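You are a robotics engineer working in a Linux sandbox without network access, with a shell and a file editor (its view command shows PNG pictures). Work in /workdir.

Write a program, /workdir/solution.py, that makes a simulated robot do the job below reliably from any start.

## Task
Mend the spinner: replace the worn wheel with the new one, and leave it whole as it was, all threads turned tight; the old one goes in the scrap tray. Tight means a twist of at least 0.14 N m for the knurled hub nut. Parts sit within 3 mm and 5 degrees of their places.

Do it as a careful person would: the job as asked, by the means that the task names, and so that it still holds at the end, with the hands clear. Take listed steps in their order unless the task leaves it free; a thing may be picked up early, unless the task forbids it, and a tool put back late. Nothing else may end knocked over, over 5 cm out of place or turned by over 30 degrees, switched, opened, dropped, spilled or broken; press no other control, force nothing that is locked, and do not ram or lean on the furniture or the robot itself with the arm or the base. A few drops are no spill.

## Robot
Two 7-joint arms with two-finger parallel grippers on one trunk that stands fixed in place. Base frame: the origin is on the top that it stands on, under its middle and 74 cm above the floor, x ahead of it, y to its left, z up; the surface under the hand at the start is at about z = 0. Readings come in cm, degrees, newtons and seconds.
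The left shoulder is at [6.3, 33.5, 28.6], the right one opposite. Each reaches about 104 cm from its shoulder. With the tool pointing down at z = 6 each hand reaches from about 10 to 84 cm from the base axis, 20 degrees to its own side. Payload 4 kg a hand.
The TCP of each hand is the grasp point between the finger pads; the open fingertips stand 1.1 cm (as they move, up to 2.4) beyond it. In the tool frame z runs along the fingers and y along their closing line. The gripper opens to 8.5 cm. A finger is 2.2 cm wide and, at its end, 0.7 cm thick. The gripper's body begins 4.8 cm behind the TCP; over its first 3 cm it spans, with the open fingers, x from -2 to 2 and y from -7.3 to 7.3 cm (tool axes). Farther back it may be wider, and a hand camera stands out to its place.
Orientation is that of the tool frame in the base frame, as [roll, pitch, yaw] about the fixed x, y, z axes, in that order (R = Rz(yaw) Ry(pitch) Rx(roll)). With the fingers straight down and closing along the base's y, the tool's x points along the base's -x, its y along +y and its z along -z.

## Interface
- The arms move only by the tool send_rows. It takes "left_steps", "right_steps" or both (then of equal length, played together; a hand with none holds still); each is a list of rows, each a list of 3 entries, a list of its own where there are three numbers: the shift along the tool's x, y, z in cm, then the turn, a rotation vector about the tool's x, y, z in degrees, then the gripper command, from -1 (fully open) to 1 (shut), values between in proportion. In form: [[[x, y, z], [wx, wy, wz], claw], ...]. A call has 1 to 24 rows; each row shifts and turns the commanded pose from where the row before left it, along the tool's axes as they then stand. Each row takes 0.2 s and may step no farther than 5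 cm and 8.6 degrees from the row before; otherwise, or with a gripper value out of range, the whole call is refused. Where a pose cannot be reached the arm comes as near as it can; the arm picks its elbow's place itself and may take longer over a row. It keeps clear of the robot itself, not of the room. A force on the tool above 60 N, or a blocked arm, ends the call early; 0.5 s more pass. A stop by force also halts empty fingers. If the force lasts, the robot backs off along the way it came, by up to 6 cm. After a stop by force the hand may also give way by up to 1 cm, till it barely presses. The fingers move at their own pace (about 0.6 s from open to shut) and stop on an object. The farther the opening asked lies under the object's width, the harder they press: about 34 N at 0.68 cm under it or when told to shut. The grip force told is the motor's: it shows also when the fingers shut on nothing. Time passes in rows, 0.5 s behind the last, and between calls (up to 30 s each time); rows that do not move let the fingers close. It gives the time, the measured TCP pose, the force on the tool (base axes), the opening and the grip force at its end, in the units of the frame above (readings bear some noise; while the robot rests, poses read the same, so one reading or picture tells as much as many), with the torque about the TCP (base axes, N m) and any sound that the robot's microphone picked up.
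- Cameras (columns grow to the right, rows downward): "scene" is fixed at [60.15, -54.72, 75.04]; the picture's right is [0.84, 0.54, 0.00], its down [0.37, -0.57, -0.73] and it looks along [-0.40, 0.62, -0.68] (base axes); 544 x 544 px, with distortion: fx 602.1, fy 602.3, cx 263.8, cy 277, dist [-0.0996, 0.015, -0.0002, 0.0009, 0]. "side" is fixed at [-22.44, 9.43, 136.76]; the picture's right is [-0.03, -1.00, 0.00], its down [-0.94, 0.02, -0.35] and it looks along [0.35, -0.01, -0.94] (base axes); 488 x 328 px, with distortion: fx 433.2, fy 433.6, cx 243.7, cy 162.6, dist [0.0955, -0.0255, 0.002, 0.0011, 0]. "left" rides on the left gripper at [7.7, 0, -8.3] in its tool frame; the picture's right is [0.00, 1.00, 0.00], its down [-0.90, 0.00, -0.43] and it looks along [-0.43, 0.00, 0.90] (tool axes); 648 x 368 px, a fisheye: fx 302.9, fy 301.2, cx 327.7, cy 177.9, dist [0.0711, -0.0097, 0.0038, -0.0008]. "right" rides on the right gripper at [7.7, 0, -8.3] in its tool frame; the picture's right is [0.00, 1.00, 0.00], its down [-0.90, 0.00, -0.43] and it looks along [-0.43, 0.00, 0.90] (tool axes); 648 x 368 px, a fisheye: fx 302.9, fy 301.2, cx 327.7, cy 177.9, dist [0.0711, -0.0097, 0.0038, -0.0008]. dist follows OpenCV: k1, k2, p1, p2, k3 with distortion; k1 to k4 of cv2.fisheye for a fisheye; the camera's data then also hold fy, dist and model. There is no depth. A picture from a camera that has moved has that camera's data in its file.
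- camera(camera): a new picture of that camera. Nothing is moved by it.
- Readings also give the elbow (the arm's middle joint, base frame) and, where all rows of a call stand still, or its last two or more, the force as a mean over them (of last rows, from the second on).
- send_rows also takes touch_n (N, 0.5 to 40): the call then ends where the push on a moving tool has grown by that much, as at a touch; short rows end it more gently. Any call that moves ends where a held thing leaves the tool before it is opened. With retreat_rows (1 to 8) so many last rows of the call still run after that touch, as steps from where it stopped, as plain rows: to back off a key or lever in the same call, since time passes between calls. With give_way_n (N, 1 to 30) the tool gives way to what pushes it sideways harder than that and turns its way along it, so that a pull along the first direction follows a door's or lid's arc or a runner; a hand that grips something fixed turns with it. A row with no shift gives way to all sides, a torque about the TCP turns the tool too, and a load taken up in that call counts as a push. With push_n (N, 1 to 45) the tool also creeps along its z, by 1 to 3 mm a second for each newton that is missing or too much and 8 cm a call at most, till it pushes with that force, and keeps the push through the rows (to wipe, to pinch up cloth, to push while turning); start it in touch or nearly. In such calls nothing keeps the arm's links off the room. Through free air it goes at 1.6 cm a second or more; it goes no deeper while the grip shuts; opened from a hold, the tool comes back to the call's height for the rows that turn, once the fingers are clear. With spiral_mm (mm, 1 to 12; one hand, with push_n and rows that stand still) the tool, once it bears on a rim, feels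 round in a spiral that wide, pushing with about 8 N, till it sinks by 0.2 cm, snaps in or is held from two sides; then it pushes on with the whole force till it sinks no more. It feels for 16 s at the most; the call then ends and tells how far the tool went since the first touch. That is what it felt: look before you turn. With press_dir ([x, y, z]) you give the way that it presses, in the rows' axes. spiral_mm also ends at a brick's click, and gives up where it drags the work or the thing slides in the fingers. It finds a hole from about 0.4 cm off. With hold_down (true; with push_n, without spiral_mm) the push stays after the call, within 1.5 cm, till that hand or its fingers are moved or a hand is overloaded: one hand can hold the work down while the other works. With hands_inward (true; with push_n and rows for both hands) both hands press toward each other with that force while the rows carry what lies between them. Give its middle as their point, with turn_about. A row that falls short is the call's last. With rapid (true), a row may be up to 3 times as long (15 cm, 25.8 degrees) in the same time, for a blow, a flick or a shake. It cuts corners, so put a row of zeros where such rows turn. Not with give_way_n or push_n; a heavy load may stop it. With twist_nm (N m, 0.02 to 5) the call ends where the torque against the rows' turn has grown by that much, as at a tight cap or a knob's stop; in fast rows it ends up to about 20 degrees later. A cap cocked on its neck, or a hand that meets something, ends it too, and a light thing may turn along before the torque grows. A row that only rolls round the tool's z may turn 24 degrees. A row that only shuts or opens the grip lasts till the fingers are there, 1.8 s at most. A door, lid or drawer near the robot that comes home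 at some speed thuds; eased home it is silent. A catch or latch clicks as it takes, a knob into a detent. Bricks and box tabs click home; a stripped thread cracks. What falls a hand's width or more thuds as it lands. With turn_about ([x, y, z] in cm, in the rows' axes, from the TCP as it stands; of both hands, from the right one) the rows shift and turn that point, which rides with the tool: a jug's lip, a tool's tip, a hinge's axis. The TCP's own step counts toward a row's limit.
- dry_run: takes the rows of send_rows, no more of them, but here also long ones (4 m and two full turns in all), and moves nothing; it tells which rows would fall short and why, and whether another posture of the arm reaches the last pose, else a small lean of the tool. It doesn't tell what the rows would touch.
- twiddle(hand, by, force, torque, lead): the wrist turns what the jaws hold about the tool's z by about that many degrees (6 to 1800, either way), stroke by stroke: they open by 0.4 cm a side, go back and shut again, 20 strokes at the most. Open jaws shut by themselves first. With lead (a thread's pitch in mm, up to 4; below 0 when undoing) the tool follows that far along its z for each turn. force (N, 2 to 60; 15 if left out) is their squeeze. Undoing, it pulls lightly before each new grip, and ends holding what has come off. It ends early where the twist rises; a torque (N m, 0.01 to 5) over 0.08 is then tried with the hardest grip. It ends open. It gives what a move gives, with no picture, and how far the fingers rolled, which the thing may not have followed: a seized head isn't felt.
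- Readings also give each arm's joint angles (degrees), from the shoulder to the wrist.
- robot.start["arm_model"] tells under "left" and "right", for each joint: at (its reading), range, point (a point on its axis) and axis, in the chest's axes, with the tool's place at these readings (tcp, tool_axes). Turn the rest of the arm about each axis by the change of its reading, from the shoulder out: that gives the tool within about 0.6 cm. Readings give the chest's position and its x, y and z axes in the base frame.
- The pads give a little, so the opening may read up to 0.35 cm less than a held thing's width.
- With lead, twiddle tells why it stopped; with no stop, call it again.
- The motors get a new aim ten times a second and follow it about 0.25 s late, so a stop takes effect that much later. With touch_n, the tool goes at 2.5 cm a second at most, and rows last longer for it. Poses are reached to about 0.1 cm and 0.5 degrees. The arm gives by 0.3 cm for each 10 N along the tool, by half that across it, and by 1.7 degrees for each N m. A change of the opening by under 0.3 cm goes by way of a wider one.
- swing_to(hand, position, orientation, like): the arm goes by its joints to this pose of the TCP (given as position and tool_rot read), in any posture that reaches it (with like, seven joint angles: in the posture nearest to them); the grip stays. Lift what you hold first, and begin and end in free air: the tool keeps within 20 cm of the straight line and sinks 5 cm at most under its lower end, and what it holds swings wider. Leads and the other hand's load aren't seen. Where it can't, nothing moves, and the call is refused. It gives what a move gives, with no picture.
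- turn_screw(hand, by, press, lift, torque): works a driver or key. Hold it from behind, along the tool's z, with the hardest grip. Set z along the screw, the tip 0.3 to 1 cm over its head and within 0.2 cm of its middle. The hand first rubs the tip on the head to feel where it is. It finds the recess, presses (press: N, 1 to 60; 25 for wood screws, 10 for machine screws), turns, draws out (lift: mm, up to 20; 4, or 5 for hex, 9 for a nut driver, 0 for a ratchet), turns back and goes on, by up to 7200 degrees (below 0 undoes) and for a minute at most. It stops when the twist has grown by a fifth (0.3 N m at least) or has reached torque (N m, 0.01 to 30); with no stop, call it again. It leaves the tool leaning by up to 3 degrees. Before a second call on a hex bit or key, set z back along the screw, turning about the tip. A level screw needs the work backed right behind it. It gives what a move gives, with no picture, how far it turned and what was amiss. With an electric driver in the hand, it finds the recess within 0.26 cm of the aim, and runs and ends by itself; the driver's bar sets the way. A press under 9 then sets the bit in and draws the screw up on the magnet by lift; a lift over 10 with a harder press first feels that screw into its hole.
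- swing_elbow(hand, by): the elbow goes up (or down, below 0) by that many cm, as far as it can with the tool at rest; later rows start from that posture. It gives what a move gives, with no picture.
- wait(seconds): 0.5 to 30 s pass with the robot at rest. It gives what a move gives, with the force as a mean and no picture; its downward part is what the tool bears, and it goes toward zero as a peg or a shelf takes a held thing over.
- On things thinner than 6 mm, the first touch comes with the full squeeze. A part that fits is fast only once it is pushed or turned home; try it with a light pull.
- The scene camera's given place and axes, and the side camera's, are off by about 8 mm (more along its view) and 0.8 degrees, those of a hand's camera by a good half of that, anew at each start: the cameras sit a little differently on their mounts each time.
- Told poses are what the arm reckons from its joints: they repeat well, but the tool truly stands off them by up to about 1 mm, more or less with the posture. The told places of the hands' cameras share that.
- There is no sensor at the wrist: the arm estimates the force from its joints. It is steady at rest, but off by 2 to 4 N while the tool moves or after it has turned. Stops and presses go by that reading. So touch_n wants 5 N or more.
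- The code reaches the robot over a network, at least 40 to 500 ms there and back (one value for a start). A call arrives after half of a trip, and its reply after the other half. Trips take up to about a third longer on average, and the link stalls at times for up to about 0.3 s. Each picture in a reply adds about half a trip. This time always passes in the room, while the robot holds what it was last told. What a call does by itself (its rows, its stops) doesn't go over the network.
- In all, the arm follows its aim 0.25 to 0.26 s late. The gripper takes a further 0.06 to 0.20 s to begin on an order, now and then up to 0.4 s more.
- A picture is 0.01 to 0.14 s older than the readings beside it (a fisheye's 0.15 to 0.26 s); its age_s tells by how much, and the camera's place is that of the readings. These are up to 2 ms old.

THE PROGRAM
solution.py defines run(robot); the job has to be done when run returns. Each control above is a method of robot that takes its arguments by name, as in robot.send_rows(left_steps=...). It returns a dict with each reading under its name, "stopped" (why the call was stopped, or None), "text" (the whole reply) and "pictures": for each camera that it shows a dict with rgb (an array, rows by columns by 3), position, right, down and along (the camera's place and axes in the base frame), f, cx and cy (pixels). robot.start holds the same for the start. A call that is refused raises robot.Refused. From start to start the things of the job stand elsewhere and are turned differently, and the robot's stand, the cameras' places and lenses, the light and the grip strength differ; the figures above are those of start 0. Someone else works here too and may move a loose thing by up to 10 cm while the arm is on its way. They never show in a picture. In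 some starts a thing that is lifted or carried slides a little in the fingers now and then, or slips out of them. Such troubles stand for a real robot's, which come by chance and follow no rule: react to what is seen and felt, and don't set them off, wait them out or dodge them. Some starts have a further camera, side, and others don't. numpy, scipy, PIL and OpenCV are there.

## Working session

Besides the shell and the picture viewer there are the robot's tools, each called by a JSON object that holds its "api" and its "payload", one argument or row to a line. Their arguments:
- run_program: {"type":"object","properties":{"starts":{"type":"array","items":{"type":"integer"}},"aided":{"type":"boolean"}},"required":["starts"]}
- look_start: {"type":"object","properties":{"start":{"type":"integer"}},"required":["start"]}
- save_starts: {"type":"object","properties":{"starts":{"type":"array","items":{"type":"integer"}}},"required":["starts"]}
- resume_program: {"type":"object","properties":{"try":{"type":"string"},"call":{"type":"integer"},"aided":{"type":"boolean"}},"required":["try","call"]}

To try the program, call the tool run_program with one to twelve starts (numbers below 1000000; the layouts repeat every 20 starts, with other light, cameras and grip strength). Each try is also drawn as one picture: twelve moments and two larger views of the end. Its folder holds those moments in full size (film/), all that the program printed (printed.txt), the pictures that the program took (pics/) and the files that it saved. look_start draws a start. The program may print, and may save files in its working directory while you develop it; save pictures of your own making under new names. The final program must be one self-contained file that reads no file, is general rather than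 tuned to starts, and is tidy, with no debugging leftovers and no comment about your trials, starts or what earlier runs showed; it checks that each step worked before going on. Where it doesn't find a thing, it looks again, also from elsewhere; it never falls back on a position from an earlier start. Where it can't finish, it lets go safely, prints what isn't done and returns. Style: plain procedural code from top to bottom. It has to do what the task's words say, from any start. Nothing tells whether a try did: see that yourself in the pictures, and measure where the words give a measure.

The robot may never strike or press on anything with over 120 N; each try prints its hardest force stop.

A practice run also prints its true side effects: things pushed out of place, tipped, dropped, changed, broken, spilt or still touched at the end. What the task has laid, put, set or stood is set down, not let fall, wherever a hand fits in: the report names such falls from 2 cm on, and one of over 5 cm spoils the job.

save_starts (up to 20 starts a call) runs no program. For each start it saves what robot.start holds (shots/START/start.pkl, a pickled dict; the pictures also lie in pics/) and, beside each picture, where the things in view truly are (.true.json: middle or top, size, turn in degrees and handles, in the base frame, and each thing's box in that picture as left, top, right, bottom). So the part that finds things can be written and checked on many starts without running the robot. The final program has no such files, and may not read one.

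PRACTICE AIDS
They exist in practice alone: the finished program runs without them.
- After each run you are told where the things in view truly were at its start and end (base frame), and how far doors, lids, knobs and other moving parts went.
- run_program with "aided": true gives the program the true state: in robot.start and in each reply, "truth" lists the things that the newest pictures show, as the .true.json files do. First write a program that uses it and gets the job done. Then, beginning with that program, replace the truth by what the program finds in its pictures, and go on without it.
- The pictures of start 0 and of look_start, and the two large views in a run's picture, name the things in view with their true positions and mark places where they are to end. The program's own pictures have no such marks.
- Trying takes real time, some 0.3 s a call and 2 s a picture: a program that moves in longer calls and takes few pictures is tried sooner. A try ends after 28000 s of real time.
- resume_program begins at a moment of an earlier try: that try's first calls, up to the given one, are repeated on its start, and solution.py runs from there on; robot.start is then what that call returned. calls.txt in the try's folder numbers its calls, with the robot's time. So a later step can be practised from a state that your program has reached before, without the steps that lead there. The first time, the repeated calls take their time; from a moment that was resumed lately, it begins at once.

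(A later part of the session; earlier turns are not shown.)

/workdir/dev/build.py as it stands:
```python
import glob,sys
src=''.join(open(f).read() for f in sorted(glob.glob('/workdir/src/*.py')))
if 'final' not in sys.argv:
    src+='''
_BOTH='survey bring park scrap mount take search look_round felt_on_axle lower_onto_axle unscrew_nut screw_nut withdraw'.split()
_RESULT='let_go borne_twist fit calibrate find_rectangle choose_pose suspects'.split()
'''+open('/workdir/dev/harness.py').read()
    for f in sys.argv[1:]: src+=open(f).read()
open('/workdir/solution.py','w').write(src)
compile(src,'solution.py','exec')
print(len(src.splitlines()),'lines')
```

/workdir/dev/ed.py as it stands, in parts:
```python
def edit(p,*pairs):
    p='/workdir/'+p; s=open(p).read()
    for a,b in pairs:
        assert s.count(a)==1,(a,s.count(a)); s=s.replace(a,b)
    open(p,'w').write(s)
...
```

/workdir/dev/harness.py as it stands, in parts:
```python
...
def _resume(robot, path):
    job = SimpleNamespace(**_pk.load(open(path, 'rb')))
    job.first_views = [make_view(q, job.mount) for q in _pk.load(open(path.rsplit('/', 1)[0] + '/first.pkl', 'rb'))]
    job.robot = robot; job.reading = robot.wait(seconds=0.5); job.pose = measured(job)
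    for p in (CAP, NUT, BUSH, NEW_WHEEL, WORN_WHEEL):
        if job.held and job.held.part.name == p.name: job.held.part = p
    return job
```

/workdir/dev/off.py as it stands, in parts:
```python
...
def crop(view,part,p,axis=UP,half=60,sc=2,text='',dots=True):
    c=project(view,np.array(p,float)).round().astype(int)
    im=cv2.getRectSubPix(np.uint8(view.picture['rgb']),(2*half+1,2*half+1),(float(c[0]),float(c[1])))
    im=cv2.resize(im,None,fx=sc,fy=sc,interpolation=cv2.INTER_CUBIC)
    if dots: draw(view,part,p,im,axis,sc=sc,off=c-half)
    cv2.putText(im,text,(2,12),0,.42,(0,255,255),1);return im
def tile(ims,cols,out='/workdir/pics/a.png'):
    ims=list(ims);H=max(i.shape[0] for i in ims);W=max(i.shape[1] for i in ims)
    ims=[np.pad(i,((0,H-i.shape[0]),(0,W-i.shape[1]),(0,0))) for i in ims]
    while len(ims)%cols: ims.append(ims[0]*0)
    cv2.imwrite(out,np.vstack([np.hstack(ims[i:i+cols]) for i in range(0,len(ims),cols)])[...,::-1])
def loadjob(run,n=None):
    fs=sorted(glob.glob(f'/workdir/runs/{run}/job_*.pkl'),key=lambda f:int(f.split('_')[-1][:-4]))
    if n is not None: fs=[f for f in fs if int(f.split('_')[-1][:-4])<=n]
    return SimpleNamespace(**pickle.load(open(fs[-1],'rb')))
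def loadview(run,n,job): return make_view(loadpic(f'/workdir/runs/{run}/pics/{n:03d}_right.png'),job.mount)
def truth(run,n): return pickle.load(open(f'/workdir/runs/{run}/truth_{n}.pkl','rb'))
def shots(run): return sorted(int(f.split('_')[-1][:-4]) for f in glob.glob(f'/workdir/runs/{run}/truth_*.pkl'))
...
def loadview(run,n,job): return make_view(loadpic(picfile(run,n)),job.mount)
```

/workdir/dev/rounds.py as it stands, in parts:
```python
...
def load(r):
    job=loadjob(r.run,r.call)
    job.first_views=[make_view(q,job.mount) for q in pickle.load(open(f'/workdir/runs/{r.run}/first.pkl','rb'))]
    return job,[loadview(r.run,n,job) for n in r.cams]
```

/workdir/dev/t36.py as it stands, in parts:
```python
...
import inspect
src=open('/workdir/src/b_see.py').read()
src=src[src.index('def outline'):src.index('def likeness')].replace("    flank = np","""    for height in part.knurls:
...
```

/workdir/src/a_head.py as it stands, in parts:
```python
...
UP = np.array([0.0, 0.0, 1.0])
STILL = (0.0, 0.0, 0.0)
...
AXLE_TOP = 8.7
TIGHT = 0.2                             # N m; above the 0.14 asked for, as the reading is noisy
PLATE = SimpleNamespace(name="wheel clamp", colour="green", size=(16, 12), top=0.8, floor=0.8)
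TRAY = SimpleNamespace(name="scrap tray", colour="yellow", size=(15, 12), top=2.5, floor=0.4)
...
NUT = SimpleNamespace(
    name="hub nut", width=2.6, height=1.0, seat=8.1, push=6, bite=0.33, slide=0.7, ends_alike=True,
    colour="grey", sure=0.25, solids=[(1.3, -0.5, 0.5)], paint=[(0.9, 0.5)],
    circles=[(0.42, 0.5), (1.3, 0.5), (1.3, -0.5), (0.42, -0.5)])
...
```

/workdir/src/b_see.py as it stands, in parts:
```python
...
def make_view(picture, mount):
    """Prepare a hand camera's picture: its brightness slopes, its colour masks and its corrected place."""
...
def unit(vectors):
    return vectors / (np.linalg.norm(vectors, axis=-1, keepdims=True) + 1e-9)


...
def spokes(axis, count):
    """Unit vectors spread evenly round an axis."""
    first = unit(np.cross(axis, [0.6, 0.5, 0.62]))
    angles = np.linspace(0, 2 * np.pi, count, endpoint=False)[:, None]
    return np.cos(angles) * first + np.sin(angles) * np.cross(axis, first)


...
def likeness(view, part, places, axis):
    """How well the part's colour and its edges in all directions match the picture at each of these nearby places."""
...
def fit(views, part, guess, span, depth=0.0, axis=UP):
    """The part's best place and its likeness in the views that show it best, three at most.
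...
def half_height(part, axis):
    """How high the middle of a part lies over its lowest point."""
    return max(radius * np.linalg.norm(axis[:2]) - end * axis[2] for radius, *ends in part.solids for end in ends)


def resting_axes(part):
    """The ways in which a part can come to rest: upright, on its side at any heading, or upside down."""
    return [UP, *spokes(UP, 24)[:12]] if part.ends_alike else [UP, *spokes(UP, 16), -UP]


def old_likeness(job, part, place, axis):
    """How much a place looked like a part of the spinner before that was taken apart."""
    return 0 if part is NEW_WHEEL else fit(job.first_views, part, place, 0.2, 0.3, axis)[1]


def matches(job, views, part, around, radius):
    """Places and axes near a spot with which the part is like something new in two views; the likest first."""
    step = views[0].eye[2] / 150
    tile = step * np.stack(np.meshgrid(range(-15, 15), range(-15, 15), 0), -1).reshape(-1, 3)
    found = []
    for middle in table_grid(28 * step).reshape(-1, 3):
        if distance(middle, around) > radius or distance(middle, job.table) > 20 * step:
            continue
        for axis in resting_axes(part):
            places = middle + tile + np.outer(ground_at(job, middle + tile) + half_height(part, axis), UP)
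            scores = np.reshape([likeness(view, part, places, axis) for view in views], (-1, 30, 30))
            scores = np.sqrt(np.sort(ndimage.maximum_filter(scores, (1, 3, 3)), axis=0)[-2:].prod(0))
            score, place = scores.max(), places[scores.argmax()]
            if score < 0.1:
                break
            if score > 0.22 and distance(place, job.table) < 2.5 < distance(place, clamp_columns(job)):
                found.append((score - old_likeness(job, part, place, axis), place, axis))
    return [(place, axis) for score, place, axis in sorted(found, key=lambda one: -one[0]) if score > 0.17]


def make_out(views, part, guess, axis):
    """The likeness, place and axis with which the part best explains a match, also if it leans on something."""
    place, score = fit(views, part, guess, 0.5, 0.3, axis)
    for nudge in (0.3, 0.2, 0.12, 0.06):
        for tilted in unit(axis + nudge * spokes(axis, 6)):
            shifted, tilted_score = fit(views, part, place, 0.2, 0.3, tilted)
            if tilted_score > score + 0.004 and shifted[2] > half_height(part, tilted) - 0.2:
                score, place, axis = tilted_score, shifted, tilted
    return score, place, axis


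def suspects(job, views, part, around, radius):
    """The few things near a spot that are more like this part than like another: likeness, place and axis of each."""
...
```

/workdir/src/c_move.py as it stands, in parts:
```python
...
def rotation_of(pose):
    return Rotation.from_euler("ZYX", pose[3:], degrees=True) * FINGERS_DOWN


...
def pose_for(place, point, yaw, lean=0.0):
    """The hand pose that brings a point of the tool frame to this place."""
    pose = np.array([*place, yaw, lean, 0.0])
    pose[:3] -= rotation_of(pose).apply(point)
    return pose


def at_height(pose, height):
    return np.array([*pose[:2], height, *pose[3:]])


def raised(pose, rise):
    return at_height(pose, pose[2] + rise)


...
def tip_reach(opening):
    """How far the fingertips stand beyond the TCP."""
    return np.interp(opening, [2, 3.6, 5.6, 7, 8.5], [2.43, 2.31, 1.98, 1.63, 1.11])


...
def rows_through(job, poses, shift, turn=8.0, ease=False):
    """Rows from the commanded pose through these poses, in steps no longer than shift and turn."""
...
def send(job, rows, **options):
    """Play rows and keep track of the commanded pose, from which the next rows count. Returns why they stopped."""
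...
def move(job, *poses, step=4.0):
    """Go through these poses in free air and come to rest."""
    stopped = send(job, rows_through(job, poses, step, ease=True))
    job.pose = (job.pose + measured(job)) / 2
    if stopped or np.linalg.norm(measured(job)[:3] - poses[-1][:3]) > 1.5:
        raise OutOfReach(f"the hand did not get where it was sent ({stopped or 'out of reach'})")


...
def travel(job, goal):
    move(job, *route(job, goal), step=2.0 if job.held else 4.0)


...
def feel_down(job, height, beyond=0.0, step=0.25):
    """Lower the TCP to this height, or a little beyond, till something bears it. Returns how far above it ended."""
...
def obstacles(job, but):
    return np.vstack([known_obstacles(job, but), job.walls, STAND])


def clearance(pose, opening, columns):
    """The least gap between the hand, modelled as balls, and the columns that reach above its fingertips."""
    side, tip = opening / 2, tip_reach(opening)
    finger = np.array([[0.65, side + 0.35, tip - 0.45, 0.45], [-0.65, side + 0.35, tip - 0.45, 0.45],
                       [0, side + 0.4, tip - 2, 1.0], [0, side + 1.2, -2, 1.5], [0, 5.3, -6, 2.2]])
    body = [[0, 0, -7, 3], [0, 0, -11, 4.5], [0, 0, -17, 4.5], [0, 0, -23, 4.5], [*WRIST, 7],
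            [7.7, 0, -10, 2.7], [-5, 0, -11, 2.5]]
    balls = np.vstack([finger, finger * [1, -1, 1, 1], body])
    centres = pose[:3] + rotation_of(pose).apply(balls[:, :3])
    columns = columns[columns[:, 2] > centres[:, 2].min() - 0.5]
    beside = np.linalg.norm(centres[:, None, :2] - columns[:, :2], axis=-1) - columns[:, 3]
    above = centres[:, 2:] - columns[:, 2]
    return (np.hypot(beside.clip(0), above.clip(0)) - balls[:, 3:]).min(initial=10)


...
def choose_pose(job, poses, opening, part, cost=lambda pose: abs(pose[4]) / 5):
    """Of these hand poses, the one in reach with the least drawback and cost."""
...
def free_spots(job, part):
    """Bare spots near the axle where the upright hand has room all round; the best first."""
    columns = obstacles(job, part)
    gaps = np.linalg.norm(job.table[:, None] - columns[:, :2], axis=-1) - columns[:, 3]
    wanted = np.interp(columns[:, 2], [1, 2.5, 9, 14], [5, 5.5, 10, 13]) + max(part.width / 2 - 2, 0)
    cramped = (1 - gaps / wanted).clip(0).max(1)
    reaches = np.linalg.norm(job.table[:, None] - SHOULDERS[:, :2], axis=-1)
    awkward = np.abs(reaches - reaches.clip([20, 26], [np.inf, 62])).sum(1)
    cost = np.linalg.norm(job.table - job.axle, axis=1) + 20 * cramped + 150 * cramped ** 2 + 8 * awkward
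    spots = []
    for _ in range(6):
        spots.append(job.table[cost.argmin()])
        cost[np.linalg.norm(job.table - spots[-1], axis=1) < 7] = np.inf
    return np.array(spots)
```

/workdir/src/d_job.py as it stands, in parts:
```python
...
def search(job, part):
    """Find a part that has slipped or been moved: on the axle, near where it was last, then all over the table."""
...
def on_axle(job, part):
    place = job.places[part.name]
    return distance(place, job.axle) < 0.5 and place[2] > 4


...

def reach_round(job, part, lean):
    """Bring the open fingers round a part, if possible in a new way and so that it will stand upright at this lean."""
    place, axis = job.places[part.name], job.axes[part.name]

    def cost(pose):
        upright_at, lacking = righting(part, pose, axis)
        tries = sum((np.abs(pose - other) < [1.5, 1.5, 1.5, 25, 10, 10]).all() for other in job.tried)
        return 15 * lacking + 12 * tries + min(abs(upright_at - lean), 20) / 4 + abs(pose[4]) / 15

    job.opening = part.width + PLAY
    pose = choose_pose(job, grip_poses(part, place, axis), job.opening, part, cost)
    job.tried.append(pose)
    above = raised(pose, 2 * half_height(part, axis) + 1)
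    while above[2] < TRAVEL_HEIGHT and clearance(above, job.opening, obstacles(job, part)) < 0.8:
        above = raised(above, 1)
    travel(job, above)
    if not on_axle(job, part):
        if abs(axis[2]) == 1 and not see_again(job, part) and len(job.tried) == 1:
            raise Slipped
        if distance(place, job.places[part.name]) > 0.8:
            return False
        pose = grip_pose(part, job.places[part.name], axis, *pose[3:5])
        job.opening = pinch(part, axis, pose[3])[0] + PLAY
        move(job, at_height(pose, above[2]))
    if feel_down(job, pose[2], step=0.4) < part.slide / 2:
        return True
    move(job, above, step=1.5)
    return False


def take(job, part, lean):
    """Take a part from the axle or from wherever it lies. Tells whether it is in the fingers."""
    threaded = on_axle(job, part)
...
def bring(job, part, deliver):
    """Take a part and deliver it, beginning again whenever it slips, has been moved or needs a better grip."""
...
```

```bash
cd /workdir && cp -r src /tmp/src_024 && cat dev/ed.py && cat dev/exp11.py && python - <<'E'
exec(open('/workdir/dev/ed.py').read())
edit('src/a_head.py',('top=0.8, floor=0.8','top=1.0, floor=1.0'))
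edit('src/d_job.py',('''def reach_round(job, part, lean):''','''def rake_out(job, part):
    """Draw a part that the fingers cannot get round into the open, with the shut fingertips on its top."""
    place, axis = job.places[part.name], job.axes[part.name]
    columns = obstacles(job, part)
    columns = columns[columns[:, 2] > place[2]]
    way = max(spokes(UP, 24), key=lambda way: gaps(place + np.outer([1, 2, 3, 4], way), columns).min(1).sum())
    top = place + half_height(part, axis) * UP + abs(axis[2]) * part.width / 4 * way
    job.opening = 0
    poses = [pose_for(top, [corner, 0, tip_reach(job.opening)], yaw, lean)
             for yaw in YAWS for lean in LEANS for corner in (-1, 1) if corner * lean <= 0]
    pose = choose_pose(job, poses, job.opening, part)
    travel(job, at_height(pose, max(pose[2] + 2, AXLE_TOP)))
    if feel_down(job, pose[2], beyond=0.3, step=0.4) < 0.5:
        down = rotation_of(job.pose).inv().apply(-UP)
        send(job, rows_through(job, [job.pose + np.append(4 * way, STILL)], 0.2), push_n=6, press_dir=down.tolist())
        job.places[part.name] = place + 4 * way


def reach_round(job, part, lean):'''),
('''    move(job, above, step=1.5)
    return False
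''','''    move(job, above, step=1.5)
    if not on_axle(job, part) and clearance(pose, job.opening, obstacles(job, part)) < 1:
        rake_out(job, part)
        raise Slipped
    return False
'''))
edit('src/c_move.py',('''def clearance(pose, opening, columns):''','''def gaps(points, columns):
    """The level gap from each point to each column."""
    return np.linalg.norm(points[:, None, :2] - columns[:, :2], axis=-1) - columns[:, 3]


def clearance(pose, opening, columns):'''),
('''    beside = np.linalg.norm(centres[:, None, :2] - columns[:, :2], axis=-1) - columns[:, 3]
    above = centres[:, 2:] - columns[:, 2]
    return (np.hypot(beside.clip(0), above.clip(0))''','''    above = centres[:, 2:] - columns[:, 2]
    return (np.hypot(gaps(centres, columns).clip(0), above.clip(0))'''),
('''    gaps = np.linalg.norm(job.table[:, None] - columns[:, :2], axis=-1) - columns[:, 3]
''',''),('(1 - gaps / wanted)','(1 - gaps(job.table, columns) / wanted)'))
E
sed -i "s/screw_nut withdraw'/screw_nut withdraw rake_out'/" dev/build.py
cat > dev/exp12.py <<'E'

def _run(robot):
    job = _resume(robot, '/workdir/runs/023_start40/job_94.pkl')
    bring(job, NUT, park)
E
python dev/build.py dev/exp12.py; python dev/undef.py; grep -n "" runs/023_start40/calls.txt | sed -n 90,98p
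```

```text
def edit(p,*pairs):
    p='/workdir/'+p; s=open(p).read()
    for a,b in pairs:
        assert s.count(a)==1,(a,s.count(a)); s=s.replace(a,b)
    open(p,'w').write(s)
def between(p,a,b,new):
    p='/workdir/'+p; s=open(p).read(); i=s.index(a); j=s.index(b,i+1) if b else len(s)
    open(p,'w').write(s[:i]+new+s[j:])

def _run(robot):
    job=_resume(robot,'/workdir/runs/018_start6/job_15.pkl')
    print([(j['at'],j['range']) for j in robot.start['arm_model']['right']['joints']] if 'arm_model' in robot.start and 'joints' in robot.start['arm_model']['right'] else robot.start.get('arm_model'))
    move(job,np.array([22,2,16,-120,0,0.]))
    r=np.random.default_rng(0);out=[]
    for k in range(700):
        g=np.array([r.uniform(5,42),r.uniform(-35,32),2.7,r.uniform(-260,30),r.choice([-45,45,-45,45,30,-30,0]),0])
        top=np.array([*g[:2],14,g[3],0,0])
        t=robot.r.dry_run(right_steps=rows_through(job,[top,raised(g,3),g],10.,25.))['text']
        out.append((g,t))
    _pk.dump(out,open('dry.pkl','wb'))
1165 lines
undefined set() unused {'__getattr__', '__init__'}
90:90 209.5 s send_rows
91:91 209.8 s camera
92:92 210.2 s dry_run
93:93 214.4 s send_rows
94:94 214.7 s camera
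95:95 233.4 s dry_run
96:96 239.7 s send_rows
97:97 241.0 s send_rows
98:98 241.3 s camera
```

{"api": "resume_program", "payload": {
  "try": "023_start40",
  "call": 94,
  "aided": true
}}

```text
start 40: the program ran to its end; ended at 550 s after 114 calls; force stops 0; side effects: none; picture: runs/025_start40/film.png
truly, at the start (base frame, cm): new wheel middle [15.9, 26.0, 1.0], turned 94.0 degrees; hub cap middle [17.0, 7.0, 8.0], turned -90.0 degrees; worn wheel middle [17.0, 7.0, 5.8], turned -90.0 degrees; scrap tray top [22.0, -20.0, 0.4], turned -90.0 degrees; leaflet middle [51.2, -1.1, 13.3], turned -91.0 degrees; scrap tray middle [22.0, -20.0, 1.3], turned -90.0 degrees
truly, at the end (base frame, cm): new wheel middle [15.9, 26.0, 1.0], turned 94.0 degrees; brass axle bush middle [17.0, 7.0, 6.7], turned -90.0 degrees; knurled hub nut middle [19.2, 0.6, 1.3], turned 10.0 degrees; hub cap middle [20.0, 18.0, 1.1], turned -90.0 degrees; worn wheel middle [17.0, 7.1, 5.8], turned -90.0 degrees; scrap tray top [22.0, -20.0, 0.4], turned -90.0 degrees; scrap tray middle [22.0, -20.0, 1.3], turned -90.0 degrees; leaflet middle [51.2, -1.1, 13.3], turned -91.0 degrees
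Traceback (most recent call last):
  File "solution.py", line 1149, in run
    try: _run(p)
         ~~~~^^^
  File "solution.py", line 1165, in _run
    bring(job, NUT, park)
    ~~~~~^^^^^^^^^^^^^^^^
  File "solution.py", line 1103, in g
    try: r = f(*a, **k)
             ~^^^^^^^^^
  File "solution.py", line 1016, in bring
    search(job, part)
    ~~~~~~^^^^^^^^^^^
  File "solution.py", line 1103, in g
    try: r = f(*a, **k)
             ~^^^^^^^^^
  File "solution.py", line 640, in search
    raise Stuck(f"the {part.name} cannot be found")
<run_path>.Stuck: the hub nut cannot be found

sim 547.2 real 347 calls 114
```

```bash
cd /workdir && dev/lg 025_start40 1 62 nut | cut -c1-200; grep suspects runs/025_start40/log.txt | cut -c1-250
```

```text
#1 wait {'seconds': 0.5} [19.53 3.66 14 -209.9 -0.1 -0.1] Fz-0.4 w 8.52
>bring hub nut park 
>take hub nut 0 
choose [19.45 2.4 3.74 -45 -15 0]
#3 rows24 [19.41 2.36 9.02 -45.2 -15.2 -0] Fz0.8 w 3.84
#4 rows3 [19.43 2.32 7.76 -45.2 -15.2 -0] Fz1.7 w 3.84
#5 cam 
fit [0 0 1] = ([20.14 1.68 1.54] 0.212)
#6 rows1 [19.44 2.33 7.79 -45.2 -15.2 0.1] Fz1.9 w 4.44
#7 rows3 [19.42 2.3 14.11 -45.3 -15.1 0.1] Fz1.1 w 4.44
>search hub nut 
>felt_on_axle hub nut 
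#8 rows6 [17 7.02 14.02 -45.1 0 -0] Fz0.5 w 1.32
#9 rows12 T [16.99 7.03 10.5 -45.1 0 -0] Fz1.5 w 1.32
<felt_on_axle = False
>look_round hub nut [19.25 2.6 1.54] 
choose [17.52 3.6 14 -30 0 0]
#11 rows7 [17.52 3.63 14.03 -29.9 0 -0.1] Fz1.7 w 8.52
#12 cam nut [19.3,2.6,1.5] y16 t180
choose [20.25 4.33 14 -120 0 0]
#14 rows17 [20.22 4.35 13.95 -120.2 -0.1 -0.3] Fz-0.5 w 8.52
#15 cam nut [19.3,2.6,1.5] y16 t180
choose [20.98 1.6 14 -210 0 0]
#17 rows17 [20.98 1.58 14.03 -209.9 0.1 -0.1] Fz-0.9 w 8.52
#18 cam nut [19.3,2.6,1.5] y16 t180
>take hub nut 0 
choose [19.34 2.92 3.77 -105 15 0]
#20 rows20 [19.33 2.88 9.79 -104.8 15 -0.1] Fz-0.5 w 3.79
#21 cam nut [19.3,2.6,1.5] y16 t180
fit [0 0 1] = ([19.22 2.59 1.57] 0.767) err [-0.08 -0.01 0.07]
#22 rows4 [19.33 2.88 9.81 -104.8 15 -0.1] Fz-0.3 w 3.79
#23 rows16 T [19.28 2.85 8.79 -104.8 15 -0.2] Fz1.4 w 3.79 TOUCH
#24 rows13 T [19.3 2.82 8.8 -104.8 14.9 -0.2] Fz2.4 w 3.79 TOUCH
#25 rows4 [19.35 2.96 9.75 -105.1 15.1 0.3] Fz-1.2 w 3.79
>rake_out hub nut 
choose [19.16 0.94 4.5 -90 0 0]
#27 rows10 [19.15 0.93 8.62 -90.4 -0.1 0.1] Fz0.6 w 0.0
#28 rows12 T [19.19 0.96 4.41 -90.4 -0.1 0.2] Fz0.4 w 0.0 TOUCH
#29 rows20 {'push_n': 6,'press_dir': [0.001745328365898323,-0.003490646098658728,0.9999923845803576]} [18.79 -2.71 2.39 -90.3 0.4 0.3] Fz6.1 w 0.0
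#30 rows1 [18.78 -2.7 2.43 -90.3 0.4 0.3] Fz-0.3 w 0.6
#31 rows4 [18.77 -3.01 13.72 -90.3 0.2 0.1] Fz-0.7 w 0.6
>search hub nut 
>felt_on_axle hub nut 
#32 rows7 [16.93 6.78 13.61 -90.4 -0.3 -0.1] Fz-1.1 w 1.27
#33 rows11 T [16.98 6.77 10.29 -90.3 -0.3 -0.1] Fz0.4 w 1.27
<felt_on_axle = False
>look_round hub nut [18.86 -1.39 1.57] 
choose [17.13 -0.39 14 -30 0 0]
#35 rows13 [17.15 -0.54 13.84 -29.8 0.1 -0.4] Fz1.9 w 8.52
#36 cam nut [19.2,0.6,1.3] y10 t134
choose [19.86 0.34 14 -120 0 0]
#38 rows17 [19.91 0.3 13.9 -119.8 0.1 0.1] Fz0.3 w 8.52
#39 cam nut [19.2,0.6,1.3] y10 t134
choose [20.59 -2.39 14 -210 0 0]
#41 rows17 [20.59 -2.43 13.97 -210.3 -0 0.1] Fz0.5 w 8.52
#42 cam nut [19.2,0.6,1.3] y10 t134
>look_round hub nut [19.17 0.59 1.22] 
choose [17.44 1.59 14 -30 0 0]
#44 rows24 [17.5 1.59 13.96 -30 0 0] Fz0.2 w 8.52
#45 rows4 [17.49 1.6 13.94 -30.1 -0.1 -0] Fz0.8 w 8.52
#46 cam nut [19.2,0.6,1.3] y10 t134
choose [20.17 2.32 14 -120 0 0]
#48 rows17 [20.17 2.36 14.02 -119.8 -0.2 -0.1] Fz-0.3 w 8.52
#49 cam nut [19.2,0.6,1.3] y10 t134
choose [20.91 -0.41 14 -210 0 0]
#51 rows17 [20.87 -0.42 13.98 -210 0 -0.1] Fz0.1 w 8.52
#52 cam nut [19.2,0.6,1.3] y10 t134
#53 rows5 [20.87 -0.46 30 -209.9 0 -0.2] Fz-1.1 w 8.52
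#54 swing_to {'hand': 'right'} [33.46 0 38.2 0.2 24.9 0] Fz-0.1 w 8.52
#55 rows1 [33.47 0 38.18 0.1 24.9 0] Fz0.0 w 0.0
#56 cam nut [19.2,0.6,1.3] y10 t134
#57 swing_to {'hand': 'right'} [31.46 13.03 33.2 0.2 24.9 0] Fz1.4 w 0.0
#58 rows1 [31.48 13 33.22 0.1 24.9 0] Fz0.8 w 0.0
#59 cam nut [19.2,0.6,1.3] y10 t134
#60 swing_to {'hand': 'right'} [21.41 18.02 31.2 0.2 24.9 0] Fz1.2 w 0.0
#61 rows1 [21.46 18 31.21 0.1 24.9 0] Fz1.1 w 0.0
#62 cam nut [19.2,0.6,1.3] y10 t134
    <suspects (  ) hub nut [19.25  2.6   1.54] 20 = ((0.444 [19.26  2.64  1.57] [0. 0. 1.]) (0.122 [13.68  8.5   2.76] [ 0.3  -0.95 -0.02]))
    <suspects (  ) hub nut [18.86 -1.39  1.57] 20 = ((0.294 [19.17  0.59  1.22] [-0.07 -0.57  0.82]))
    <suspects (  ) hub nut [19.17  0.59  1.22] 4 = ((0.216 [19.11  0.67  1.12] [-0.12 -0.58  0.8 ]))
    <suspects (   ) hub nut [18.86 -1.39  1.57] 80 = ((0.376 [19.11  0.38  1.09] [-0.07 -0.57  0.82]) (0.271 [37.38 10.15  1.62] [-0.03 -1.    0.02]) (0.199 [40.17 18.88  1.61] [ 0.17 -0.99  0.  ]))
    <suspects (  ) hub nut [19.11  0.38  1.09] 4 = ((0.160 [18.72  0.61  0.36] [0. 0. 1.]))
    <suspects (  ) hub nut [37.38 10.15  1.62] 4 = ()
    <suspects (  ) hub nut [40.17 18.88  1.61] 4 = ()
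    <suspects (  ) hub nut [16.99  7.04] 20 = ()
    <suspects (  ) hub nut [ 21.9 -20.1] 14 = ()
```

```bash
cd /workdir && cat dev/rounds.py dev/t39.py; cat > dev/t41.py <<'E'
exec(open('/workdir/dev/off.py').read())
run='025_start40';job=loadjob(run,42)
job.first_views=[make_view(q,job.mount) for q in pickle.load(open('/workdir/runs/023_start40/first.pkl','rb'))]
ims=[]
print(truth(run,36)['knurled hub nut'])
for ns in ((36,39,42),(46,49,52)):
    views=[loadview(run,n,job) for n in ns]
    best=max(((fit(views,NUT,[19.2,0.6,1.3],0.2,0.2,ax),ax) for t in range(35,60,4) for h in range(-20,21,5) for ax in [np.array([np.sin(np.radians(t))*np.sin(np.radians(h)),-np.sin(np.radians(t))*np.cos(np.radians(h)),np.cos(np.radians(t))])]),key=lambda o:o[0][1])
    (p,s),ax=best
    print(p,s,ax,old_likeness(job,NUT,p,ax),[likeness(v,NUT,p[None],ax) for v in views])
    for v in views: ims+= [crop(v,NUT,p,ax,half=40,sc=3,dots=False),crop(v,NUT,p,ax,half=40,sc=3)]
tile(ims,6)
E
python dev/t41.py
```

```text
# every look_round of some runs: (run, call, part, spot, radius, camera calls, truth)
import re
NAMES={'hub cap':('hub cap',CAP),'hub nut':('knurled hub nut',NUT),'bush':('brass axle bush',BUSH),'new wheel':('new wheel',NEW_WHEEL),'worn wheel':('worn wheel',WORN_WHEEL)}
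def rounds(pat):
    for d in sorted(glob.glob(f'/workdir/runs/{pat}*')):
        run=d.split('/')[-1];cur=None
        for l in open(d+'/log.txt'):
            m=re.match(r'\s*>look_round (.*?) \[(.*?)\] (\d+) \[call (\d+)\]',l)
            if m: cur=SimpleNamespace(run=run,name=m.group(1),part=NAMES[m.group(1)][1],spot=np.array(m.group(2).split(),float),radius=int(m.group(3)),call=int(m.group(4)),cams=[])
            c=re.match(r'\s*#(\d+) camera',l)
            if c and cur: cur.cams.append(int(c.group(1)))
            if '<look_round' in l and cur:
                T=[truth(run,n).get(NAMES[cur.name][0]) for n in cur.cams];T=[t for t in T if t]
                cur.true=T[-1] if T else None;cur.seen=len(T)
                yield cur;cur=None
def load(r):
    job=loadjob(r.run,r.call)
    job.first_views=[make_view(q,job.mount) for q in pickle.load(open(f'/workdir/runs/{r.run}/first.pkl','rb'))]
    return job,[loadview(r.run,n,job) for n in r.cams]
exec(open('/workdir/dev/off.py').read());exec(open('/workdir/dev/rounds.py').read())
cv2.setNumThreads(1)
R=[];seen=set()
for r in list(rounds('021'))+list(rounds('019')):
    key=(r.run,r.name,*np.round(r.spot[:2]/5),*(np.round(r.true['centre']) if r.true else ()))
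    if key not in seen and len(r.cams)==3: seen.add(key);R.append(r)
for r in R[int(sys.argv[1])::2]:
    t=time.time();job,views=load(r)
    S=suspects(job,views,r.part,r.spot,20 if r.radius==22 else 4)
    c=np.array(r.true['centre']) if r.true else np.array([99,99,0])
    print(r.run[:3]+r.run[-2:],r.call,r.name,'r',r.radius,'d%.0f'%distance(c,r.spot),'seen',r.seen,'t',r.true and r.true['tilt'],'%ds'%(time.time()-t),
      ' | '.join('T %.2f %s t%.0f'%(s,p-c,np.degrees(np.arccos(a[2].clip(-1,1)))) if distance(p,c)<1.5 else 'f %.2f %s d%.0f'%(s,p.round(0),distance(p,r.spot)) for s,p,a in S),flush=True)
{'name': 'knurled hub nut', 'centre': [19.2, 0.6, 1.3], 'size': [2.6, 2.6, 1.0], 'yaw': 10.0, 'tilt': 134, 'foot_top_z': [-0.2, 2.7]}
[19.12  0.65  1.28] 0.49088335 [ 0.   -0.73  0.68] 0.08467234 [array([0.46], dtype=float32), array([0.43], dtype=float32), array([0.59], dtype=float32)]
[19.14  0.65  1.28] 0.40306354 [ 0.   -0.73  0.68] 0.08602921 [array([0.44], dtype=float32), array([0.36], dtype=float32), array([0.42], dtype=float32)]
```

View /workdir/pics/a.png

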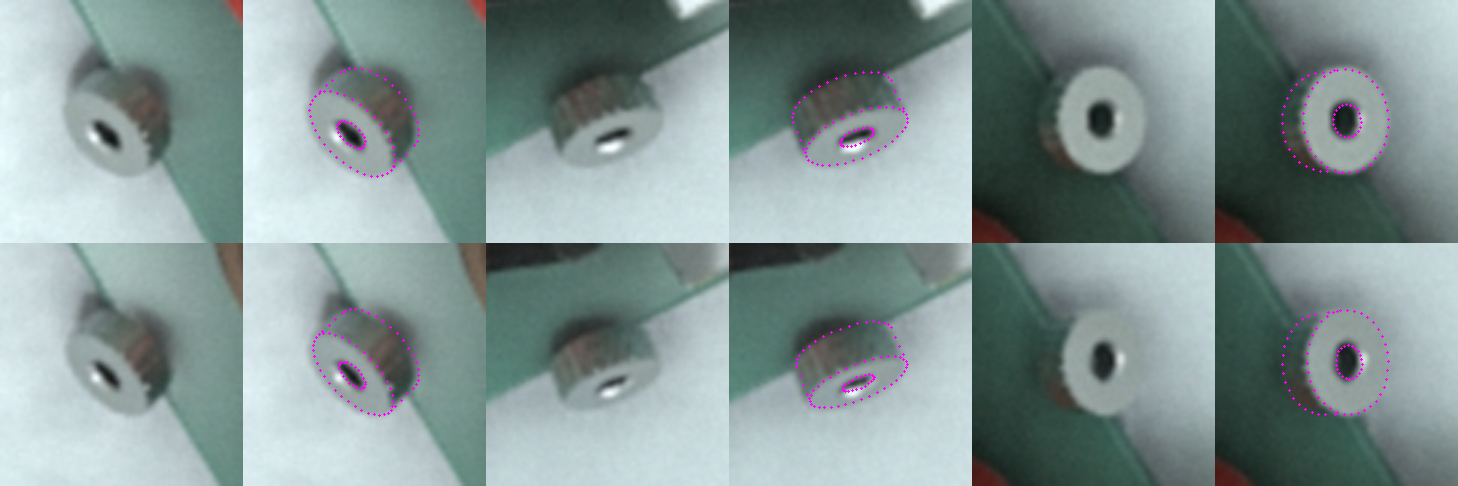

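```bash
cd /workdir && python - <<'E'
exec(open('/workdir/dev/ed.py').read())
edit('src/d_job.py',('''        down = rotation_of(job.pose).inv().apply(-UP)
        send(job, rows_through(job, [job.pose + np.append(4 * way, STILL)], 0.2), push_n=6, press_dir=down.tolist())
''','''        pressed = raised(job.pose, -0.2)
        send(job, rows_through(job, [pressed, pressed + np.append(4 * way, STILL)], 0.25), touch_n=20)
'''))
edit('src/b_see.py',('''    for nudge in (0.3, 0.2, 0.12, 0.06):
        for tilted in unit(axis + nudge * spokes(axis, 6)):
            shifted, tilted_score = fit(views, part, place, 0.2, 0.3, tilted)
            if tilted_score > score + 0.004 and shifted[2] > half_height(part, tilted) - 0.2:
                score, place, axis = tilted_score, shifted, tilted
''','''    nudge = 0.3
    while nudge > 0.05:
        before = score
        for tilted in unit(axis + nudge * spokes(axis, 6)):
            shifted, tilted_score = fit(views, part, place, 0.2, 0.3, tilted)
            if tilted_score > score + 0.004 and shifted[2] > half_height(part, tilted) - 0.2:
                score, place, axis = tilted_score, shifted, tilted
        if score == before:
            nudge /= 2
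'''),
('''def resting_axes(part):
    """The ways in which a part can come to rest: upright, on its side at any heading, or upside down."""
    return [UP, *spokes(UP, 24)[:12]] if part.ends_alike else [UP, *spokes(UP, 16), -UP]
''','''def resting_axes(job, part):
    """The ways in which a part can come to rest: upright, on its side, upside down, or leaning on the plate."""
    if part.ends_alike:
        return [UP, *spokes(UP, 24)[:12], *(unit(np.append(side, 1)) for side in (*job.plate.sides, *-job.plate.sides))]
    return [UP, *spokes(UP, 16), -UP]
'''),('in resting_axes(part)','in resting_axes(job, part)'))
E
cat > dev/t42.py <<'E'
exec(open('/workdir/dev/off.py').read())
run='025_start40';job=loadjob(run,42)
job.first_views=[make_view(q,job.mount) for q in pickle.load(open('/workdir/runs/023_start40/first.pkl','rb'))]
print(shots(run))
for ns,r in (((36,39,42),20),((46,49,52),4),(shots(run)[15:18],4)):
    views=[loadview(run,n,job) for n in ns];t=time.time()
    print(ns,suspects(job,views,NUT,np.array([19.1,0.4,1]),r),time.time()-t)
E
python dev/t42.py; python dev/build.py dev/exp12.py; awk 'length>120' src/*.py
```

```text
[5, 12, 15, 18, 21, 36, 39, 42, 46, 49, 52, 56, 59, 62, 65, 68, 71, 74, 78, 81, 84, 88, 91, 94, 97, 100, 103, 107, 110, 113, 114]
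(36, 39, 42) [(np.float32(0.4104374), array([19.13,  0.64,  1.27]), array([ 0.  , -0.71,  0.71])), (np.float32(0.18557401), array([20.  , 16.44,  0.81]), array([-0.  ,  0.71,  0.71]))] 25.680072784423828
(46, 49, 52) [(np.float32(0.32132927), array([19.13,  0.64,  1.29]), array([ 0.  , -0.71,  0.71]))] 8.457118272781372
[68, 71, 74] [(np.float32(0.3413394), array([19.14,  0.66,  1.31]), array([-0.01, -0.76,  0.65]))] 6.952798128128052
1171 lines
```

{"api": "resume_program", "payload": {
  "try": "023_start40",
  "call": 94,
  "aided": true
}}

```text
start 40: the program ran to its end; ended at 360 s after 57 calls; force stops 0; side effects: none; picture: runs/026_start40/film.png
truly, at the start (base frame, cm): new wheel middle [15.9, 26.0, 1.0], turned 94.0 degrees; hub cap middle [17.0, 7.0, 8.0], turned -90.0 degrees; worn wheel middle [17.0, 7.0, 5.8], turned -90.0 degrees; scrap tray top [22.0, -20.0, 0.4], turned -90.0 degrees; leaflet middle [51.2, -1.1, 13.3], turned -91.0 degrees; scrap tray middle [22.0, -20.0, 1.3], turned -90.0 degrees
truly, at the end (base frame, cm): 
sim 359.2 real 132 calls 57
```

```bash
cd /workdir && dev/lg 026_start40 25 62 nut | cut -c1-200; grep suspects runs/026_start40/log.txt | cut -c1-250; for r in 022_start38 021_start15 022_start27 022_start26; do grep -nE "INJECT|>search|>bring" runs/$r/log.txt | cut -c1-80 | head -14; ls runs/$r/job_* | wc -l; done
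```

```text
#25 rows4 [19.42 3.04 9.64 -105.2 15.1 -0.1] Fz-0.5 w 3.79
>rake_out hub nut 
choose [18.9 0.96 4.43 -105 0 0]
#27 rows9 [18.9 0.99 8.67 -105.2 -0.1 0.1] Fz1.7 w 0.0
#28 rows12 T [18.86 0.91 4.41 -105.2 -0.1 0] Fz-0.5 w 0.0 TOUCH
#29 rows17 T [18.44 -3.02 4.17 -105.2 0 0] Fz-0.1 w 0.0
#30 rows1 [18.45 -3.03 4.17 -105.2 0 0.1] Fz-0.2 w 0.6
#31 rows4 [18.48 -3.06 14.03 -105.2 0.1 0.1] Fz-0.7 w 0.6
>search hub nut 
>felt_on_axle hub nut 
#32 rows7 [16.93 7.04 14.02 -105.3 0 0.1] Fz-1.5 w 1.27
#33 rows12 T [16.93 7.07 10.48 -105.3 0 0.1] Fz0.8 w 1.27
<felt_on_axle = False
>look_round hub nut [18.86 -1.41 1.5] 
choose [17.13 -0.41 14 -30 0 0]
#35 rows15 [17.13 -0.37 13.97 -30 0.3 -0] Fz2.4 w 8.52
#36 cam nut [19.2,1.4,1.5] y15 t180
choose [19.86 0.32 14 -120 0 0]
#38 rows17 [19.85 0.33 13.97 -119.7 0.1 -0.2] Fz1.5 w 8.52
#39 cam nut [19.2,1.4,1.5] y15 t180
choose [20.59 -2.41 14 -210 0 0]
#41 rows17 [20.64 -2.38 13.97 -210 0.2 -0.3] Fz1.4 w 8.52
#42 cam nut [19.2,1.4,1.5] y15 t180
>take hub nut 0 
choose [19.15 1.42 3.64 -105 0 0]
#44 rows20 [19.16 1.41 6.65 -105 -0.1 0] Fz0.9 w 3.84
#45 cam nut [19.2,1.4,1.5] y15 t180
fit [0 0 1] = ([19.22 1.46 1.58] 0.610) err [0.02 0.06 0.08]
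#46 rows4 [19.21 1.46 6.63 -105 -0.2 0] Fz1.4 w 3.84
#47 rows8 T [19.2 1.47 3.67 -105 -0.2 0] Fz0.4 w 3.84
#48 rows1 [19.23 1.49 3.67 -105 0.1 0.2] Fz0.3 w 2.59
>park hub nut 
choose [21.02 -4.97 2.59 -120 -0.1 0]
#50 rows18 [20.97 -4.98 5.67 -120 0.1 0] Fz-0.4 w 2.59
#51 rows5 T [20.97 -4.98 3.31 -119.9 0 0] Fz0.2 w 2.59
#52 rows11 T [20.98 -4.94 2.65 -120 0.1 0] Fz0.3 w 2.59 TOUCH
#53 cam nut [21.0,-5.0,0.5] y0 t180
INHAND let_go knurled hub nut [-0.01 0.05 0.06] tilt 180
#54 rows1 [20.98 -4.94 2.65 -120 0.1 0] Fz0.1 w 3.79
#55 rows5 [21.02 -4.96 4.69 -120 0.1 0] Fz-0.6 w 3.79
#56 cam 
fit [0 0 1] = ([20.92 -5.04 0.5] 0.601)
#57 cam 
    <suspects (  ) hub nut [19.25  2.6   1.54] 20 = ((0.467 [19.27  2.62  1.5 ] [0. 0. 1.]))
    <suspects (  ) hub nut [18.86 -1.41  1.5 ] 20 = ((0.551 [19.15  1.42  1.58] [0.07 0.01 1.  ]))
30:>bring hub cap park [call 15]
43:    INJECT
49:  >search hub cap [call 26]
110:    INJECT
116:  >search hub cap [call 59]
185:    >search hub cap [call 96]
226:    >search hub cap [call 118]
266:    >search hub cap [call 140]
289:>bring hub nut park [call 149]
348:    INJECT
354:  >search hub nut [call 206]
383:  >search hub nut [call 222]
412:  >search hub nut [call 238]
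441:  >search hub nut [call 254]
94
30:>bring hub cap park [call 15]
43:    INJECT
49:  >search hub cap [call 26]
90:    >search hub cap [call 48]
135:    >search hub cap [call 72]
160:>bring hub nut park [call 82]
219:    INJECT
225:  >search hub nut [call 139]
261:    INJECT
267:  >search hub nut [call 162]
310:>bring bush park [call 185]
323:    INJECT
329:  >search bush [call 196]
371:    >search bush [call 221]
48
30:>bring hub cap park [call 15]
52:>bring hub nut park [call 28]
111:    INJECT
117:  >search hub nut [call 85]
156:    >search hub nut [call 109]
192:    >search hub nut [call 131]
228:    >search hub nut [call 153]
245:>bring bush park [call 162]
258:    INJECT
264:  >search bush [call 173]
320:    >search bush [call 208]
357:    >search bush [call 231]
374:>bring worn wheel scrap [call 240]
389:    INJECT
82
32:>bring hub cap park [call 15]
54:>bring hub nut park [call 28]
113:    INJECT
119:  >search hub nut [call 85]
179:>bring bush park [call 121]
201:>bring worn wheel scrap [call 134]
231:>bring new wheel mount [call 152]
244:    INJECT
250:  >search new wheel [call 163]
294:>bring bush mount [call 188]
307:    INJECT
313:  >search bush [call 199]
342:  >search bush [call 215]
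372:  >search bush [call 232]
97
```

```bash
cd /workdir && cat > dev/res <<'E'
#!/bin/bash
# res RUN CALL PART STEP [nosearch]: build a solution that goes on with one step from that call
cat > /tmp/exp.py <<F

def _run(robot):
    job = _resume(robot, '/workdir/runs/$1/job_$2.pkl')
    if '$5' == '': search(job, $3)
    bring(job, $3, $4)
    print('STEP DONE')
F
python /workdir/dev/build.py /tmp/exp.py
E
chmod +x dev/res; dev/res 022_start38 206 NUT park; ls runs/022_start38/job_206.pkl runs/022_start26/job_199.pkl
```

```text
1173 lines
runs/022_start26/job_199.pkl
runs/022_start38/job_206.pkl
```

{"api": "resume_program", "payload": {
  "try": "022_start38",
  "call": 206,
  "aided": true
}}

```text
start 38: the program ran to its end; ended at 656 s after 44 calls; force stops 0; side effects: none; picture: runs/027_start38/film.png
truly, at the start (base frame, cm): new wheel middle [20.6, 32.2, 1.0], turned -35.0 degrees; hub cap middle [27.0, 17.0, 8.0], turned -90.0 degrees; worn wheel middle [27.0, 17.0, 5.8], turned -90.0 degrees; scrap tray top [32.0, -10.0, 0.4], turned -90.0 degrees; scrap tray middle [32.0, -10.0, 1.3], turned -90.0 degrees; leaflet middle [58.3, 24.8, 13.3], turned -91.0 degrees
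truly, at the end (base frame, cm): new wheel middle [20.6, 32.2, 1.0], turned -35.0 degrees; brass axle bush middle [27.0, 17.0, 6.7], turned -90.0 degrees; knurled hub nut middle [22.1, 6.0, 0.5], turned -16.0 degrees; hub cap middle [16.3, 14.0, 1.1], turned -33.0 degrees; worn wheel middle [27.0, 17.0, 5.8], turned -90.0 degrees; scrap tray top [32.0, -10.0, 0.4], turned -90.0 degrees; scrap tray middle [32.0, -10.0, 1.3], turned -90.0 degrees; leaflet middle [58.3, 24.8, 13.3], turned -91.0 degrees
STEP DONE
sim 655.2 real 119 calls 44
```

```bash
cd /workdir && dev/lg 027_start38 12 80 nut | grep -vE "^#[0-9]+ rows[0-9]+ \[.* w 8\.5" | cut -c1-160; grep suspects runs/027_start38/log.txt | cut -c1-250; dev/res 022_start26 199 BUSH mount
```

```text
#12 cam nut [27.7,12.6,1.5] y12 t0
>bring hub nut park 
>take hub nut 0 
choose [27.59 12.61 3.7 -90 0 0]
#14 rows23 [27.59 12.5 5.71 -90.1 0.1 0] Fz-0.3 w 3.84
#15 cam 
fit [0 0 1] = ([26.66 13.9 1.65] 0.277)
#16 rows1 [27.61 12.51 5.74 -90.1 0.1 0.1] Fz-0.4 w 4.43
#17 rows3 [27.64 12.59 14.09 -90.1 0.1 0.1] Fz-0.4 w 4.43
>search hub nut 
>felt_on_axle hub nut 
#18 rows6 [27.03 17.05 13.98 -90.1 -0.1 -0] Fz0.0 w 1.24
#19 rows12 T [27.05 17.04 10.54 -90.1 -0.1 -0] Fz1.9 w 1.24
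<felt_on_axle = False
>look_round hub nut [27.59 12.61 1.65] 
choose [25.86 13.61 14 -30 0 0]
#22 cam nut [27.7,12.6,1.5] y12 t0
choose [28.59 14.35 14 -120 0 0]
#25 cam nut [27.7,12.6,1.5] y12 t0
choose [29.32 11.61 14 -210 0 0]
#28 cam nut [27.7,12.6,1.5] y12 t0
>take hub nut 0 
choose [27.59 12.84 3.89 -90 15 0]
#30 rows22 [27.57 12.78 9.9 -90.1 14.8 -0.1] Fz2.2 w 3.84
#31 cam nut [27.7,12.6,1.5] y12 t0
fit [0 0 1] = ([27.61 12.5 1.68] 0.557) err [-0.09 -0.1 0.18]
#32 rows4 [27.58 12.79 9.92 -90.1 14.8 -0.1] Fz2.0 w 3.84
#33 rows16 T [27.58 12.77 3.93 -90.1 14.8 -0.1] Fz-2.0 w 3.84
#34 rows1 [27.56 12.65 3.92 -90 15 0.2] Fz-0.9 w 2.51
>park hub nut 
choose [22.08 6.14 2.74 -120 14.9 0]
#36 rows19 [22.13 6.03 5.72 -119.9 15.1 0.2] Fz-1.7 w 2.51
#37 rows5 T [22.11 6.01 3.4 -119.9 15.1 0.2] Fz-0.7 w 2.51
#38 rows11 T [22.12 6.06 2.91 -119.9 15.1 0.1] Fz0.0 w 2.51 TOUCH
#39 rows7 T [22.12 6.05 2.91 -119.9 15.1 0.2] Fz0.1 w 2.51 TOUCH
#40 cam nut [22.1,6.0,0.5] y-16 t0
INHAND let_go knurled hub nut [0.05 -0 0.19] tilt 0
#41 rows1 [22.12 6.06 2.91 -119.9 15.1 0.1] Fz-0.2 w 3.84
#42 rows5 [22.1 6.04 4.94 -119.9 15.1 0.1] Fz-0.8 w 3.84
#43 cam nut [22.1,6.0,0.5] y-16 t0
fit [0 0 1] = ([21.98 5.88 0.5] 0.687) err [-0.12 -0.12 0]
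#44 cam nut [22.1,6.0,0.5] y-16 t0
  <suspects (  ) hub nut [24.99 12.67 12.  ] 20 = ((0.544 [27.59 12.61  1.65] [ 0.06 -0.04  1.  ]) (0.157 [7.69 5.76 1.49] [ 0.56 -0.82 -0.1 ]) (0.106 [24.92 18.55  2.29] [ 0.29 -0.96 -0.02]))
    <suspects (  ) hub nut [27.59 12.61  1.65] 20 = ((0.535 [27.59 12.55  1.68] [0.03 0.07 1.  ]) (0.156 [8.9  4.19 1.12] [ 0.17 -0.99  0.  ]))
1173 lines
```

{"api": "resume_program", "payload": {
  "try": "022_start26",
  "call": 199,
  "aided": true
}}

```text
start 26: the program ran to its end; ended at 724 s after 116 calls; force stops 0; side effects: wr bush is still touched; picture: runs/028_start26/film.png
truly, at the start (base frame, cm): new wheel middle [24.0, 22.1, 1.0], turned -63.0 degrees; hub cap middle [22.0, 2.0, 8.0], turned -90.0 degrees; worn wheel middle [22.0, 2.0, 5.8], turned -90.0 degrees; scrap tray top [27.0, -25.0, 0.4], turned -90.0 degrees; leaflet middle [55.6, -9.6, 13.3], turned -88.0 degrees; scrap tray middle [27.0, -25.0, 1.3], turned -90.0 degrees
truly, at the end (base frame, cm): new wheel middle [22.0, 2.0, 5.8], turned -29.0 degrees; brass axle bush middle [22.0, 2.0, 6.7], turned 143.0 degrees; knurled hub nut middle [22.1, 14.1, 0.5], turned -61.0 degrees; hub cap middle [24.0, -9.0, 1.1], turned -90.0 degrees; worn wheel middle [26.8, -24.8, 1.4], turned -119.0 degrees; scrap tray top [27.0, -25.0, 0.4], turned -90.0 degrees; scrap tray middle [27.0, -25.0, 1.3], turned -90.0 degrees; leaflet middle [55.6, -9.6, 13.3], turned -88.0 degrees
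STEP DONE
sim 723.4 real 219 calls 116
```

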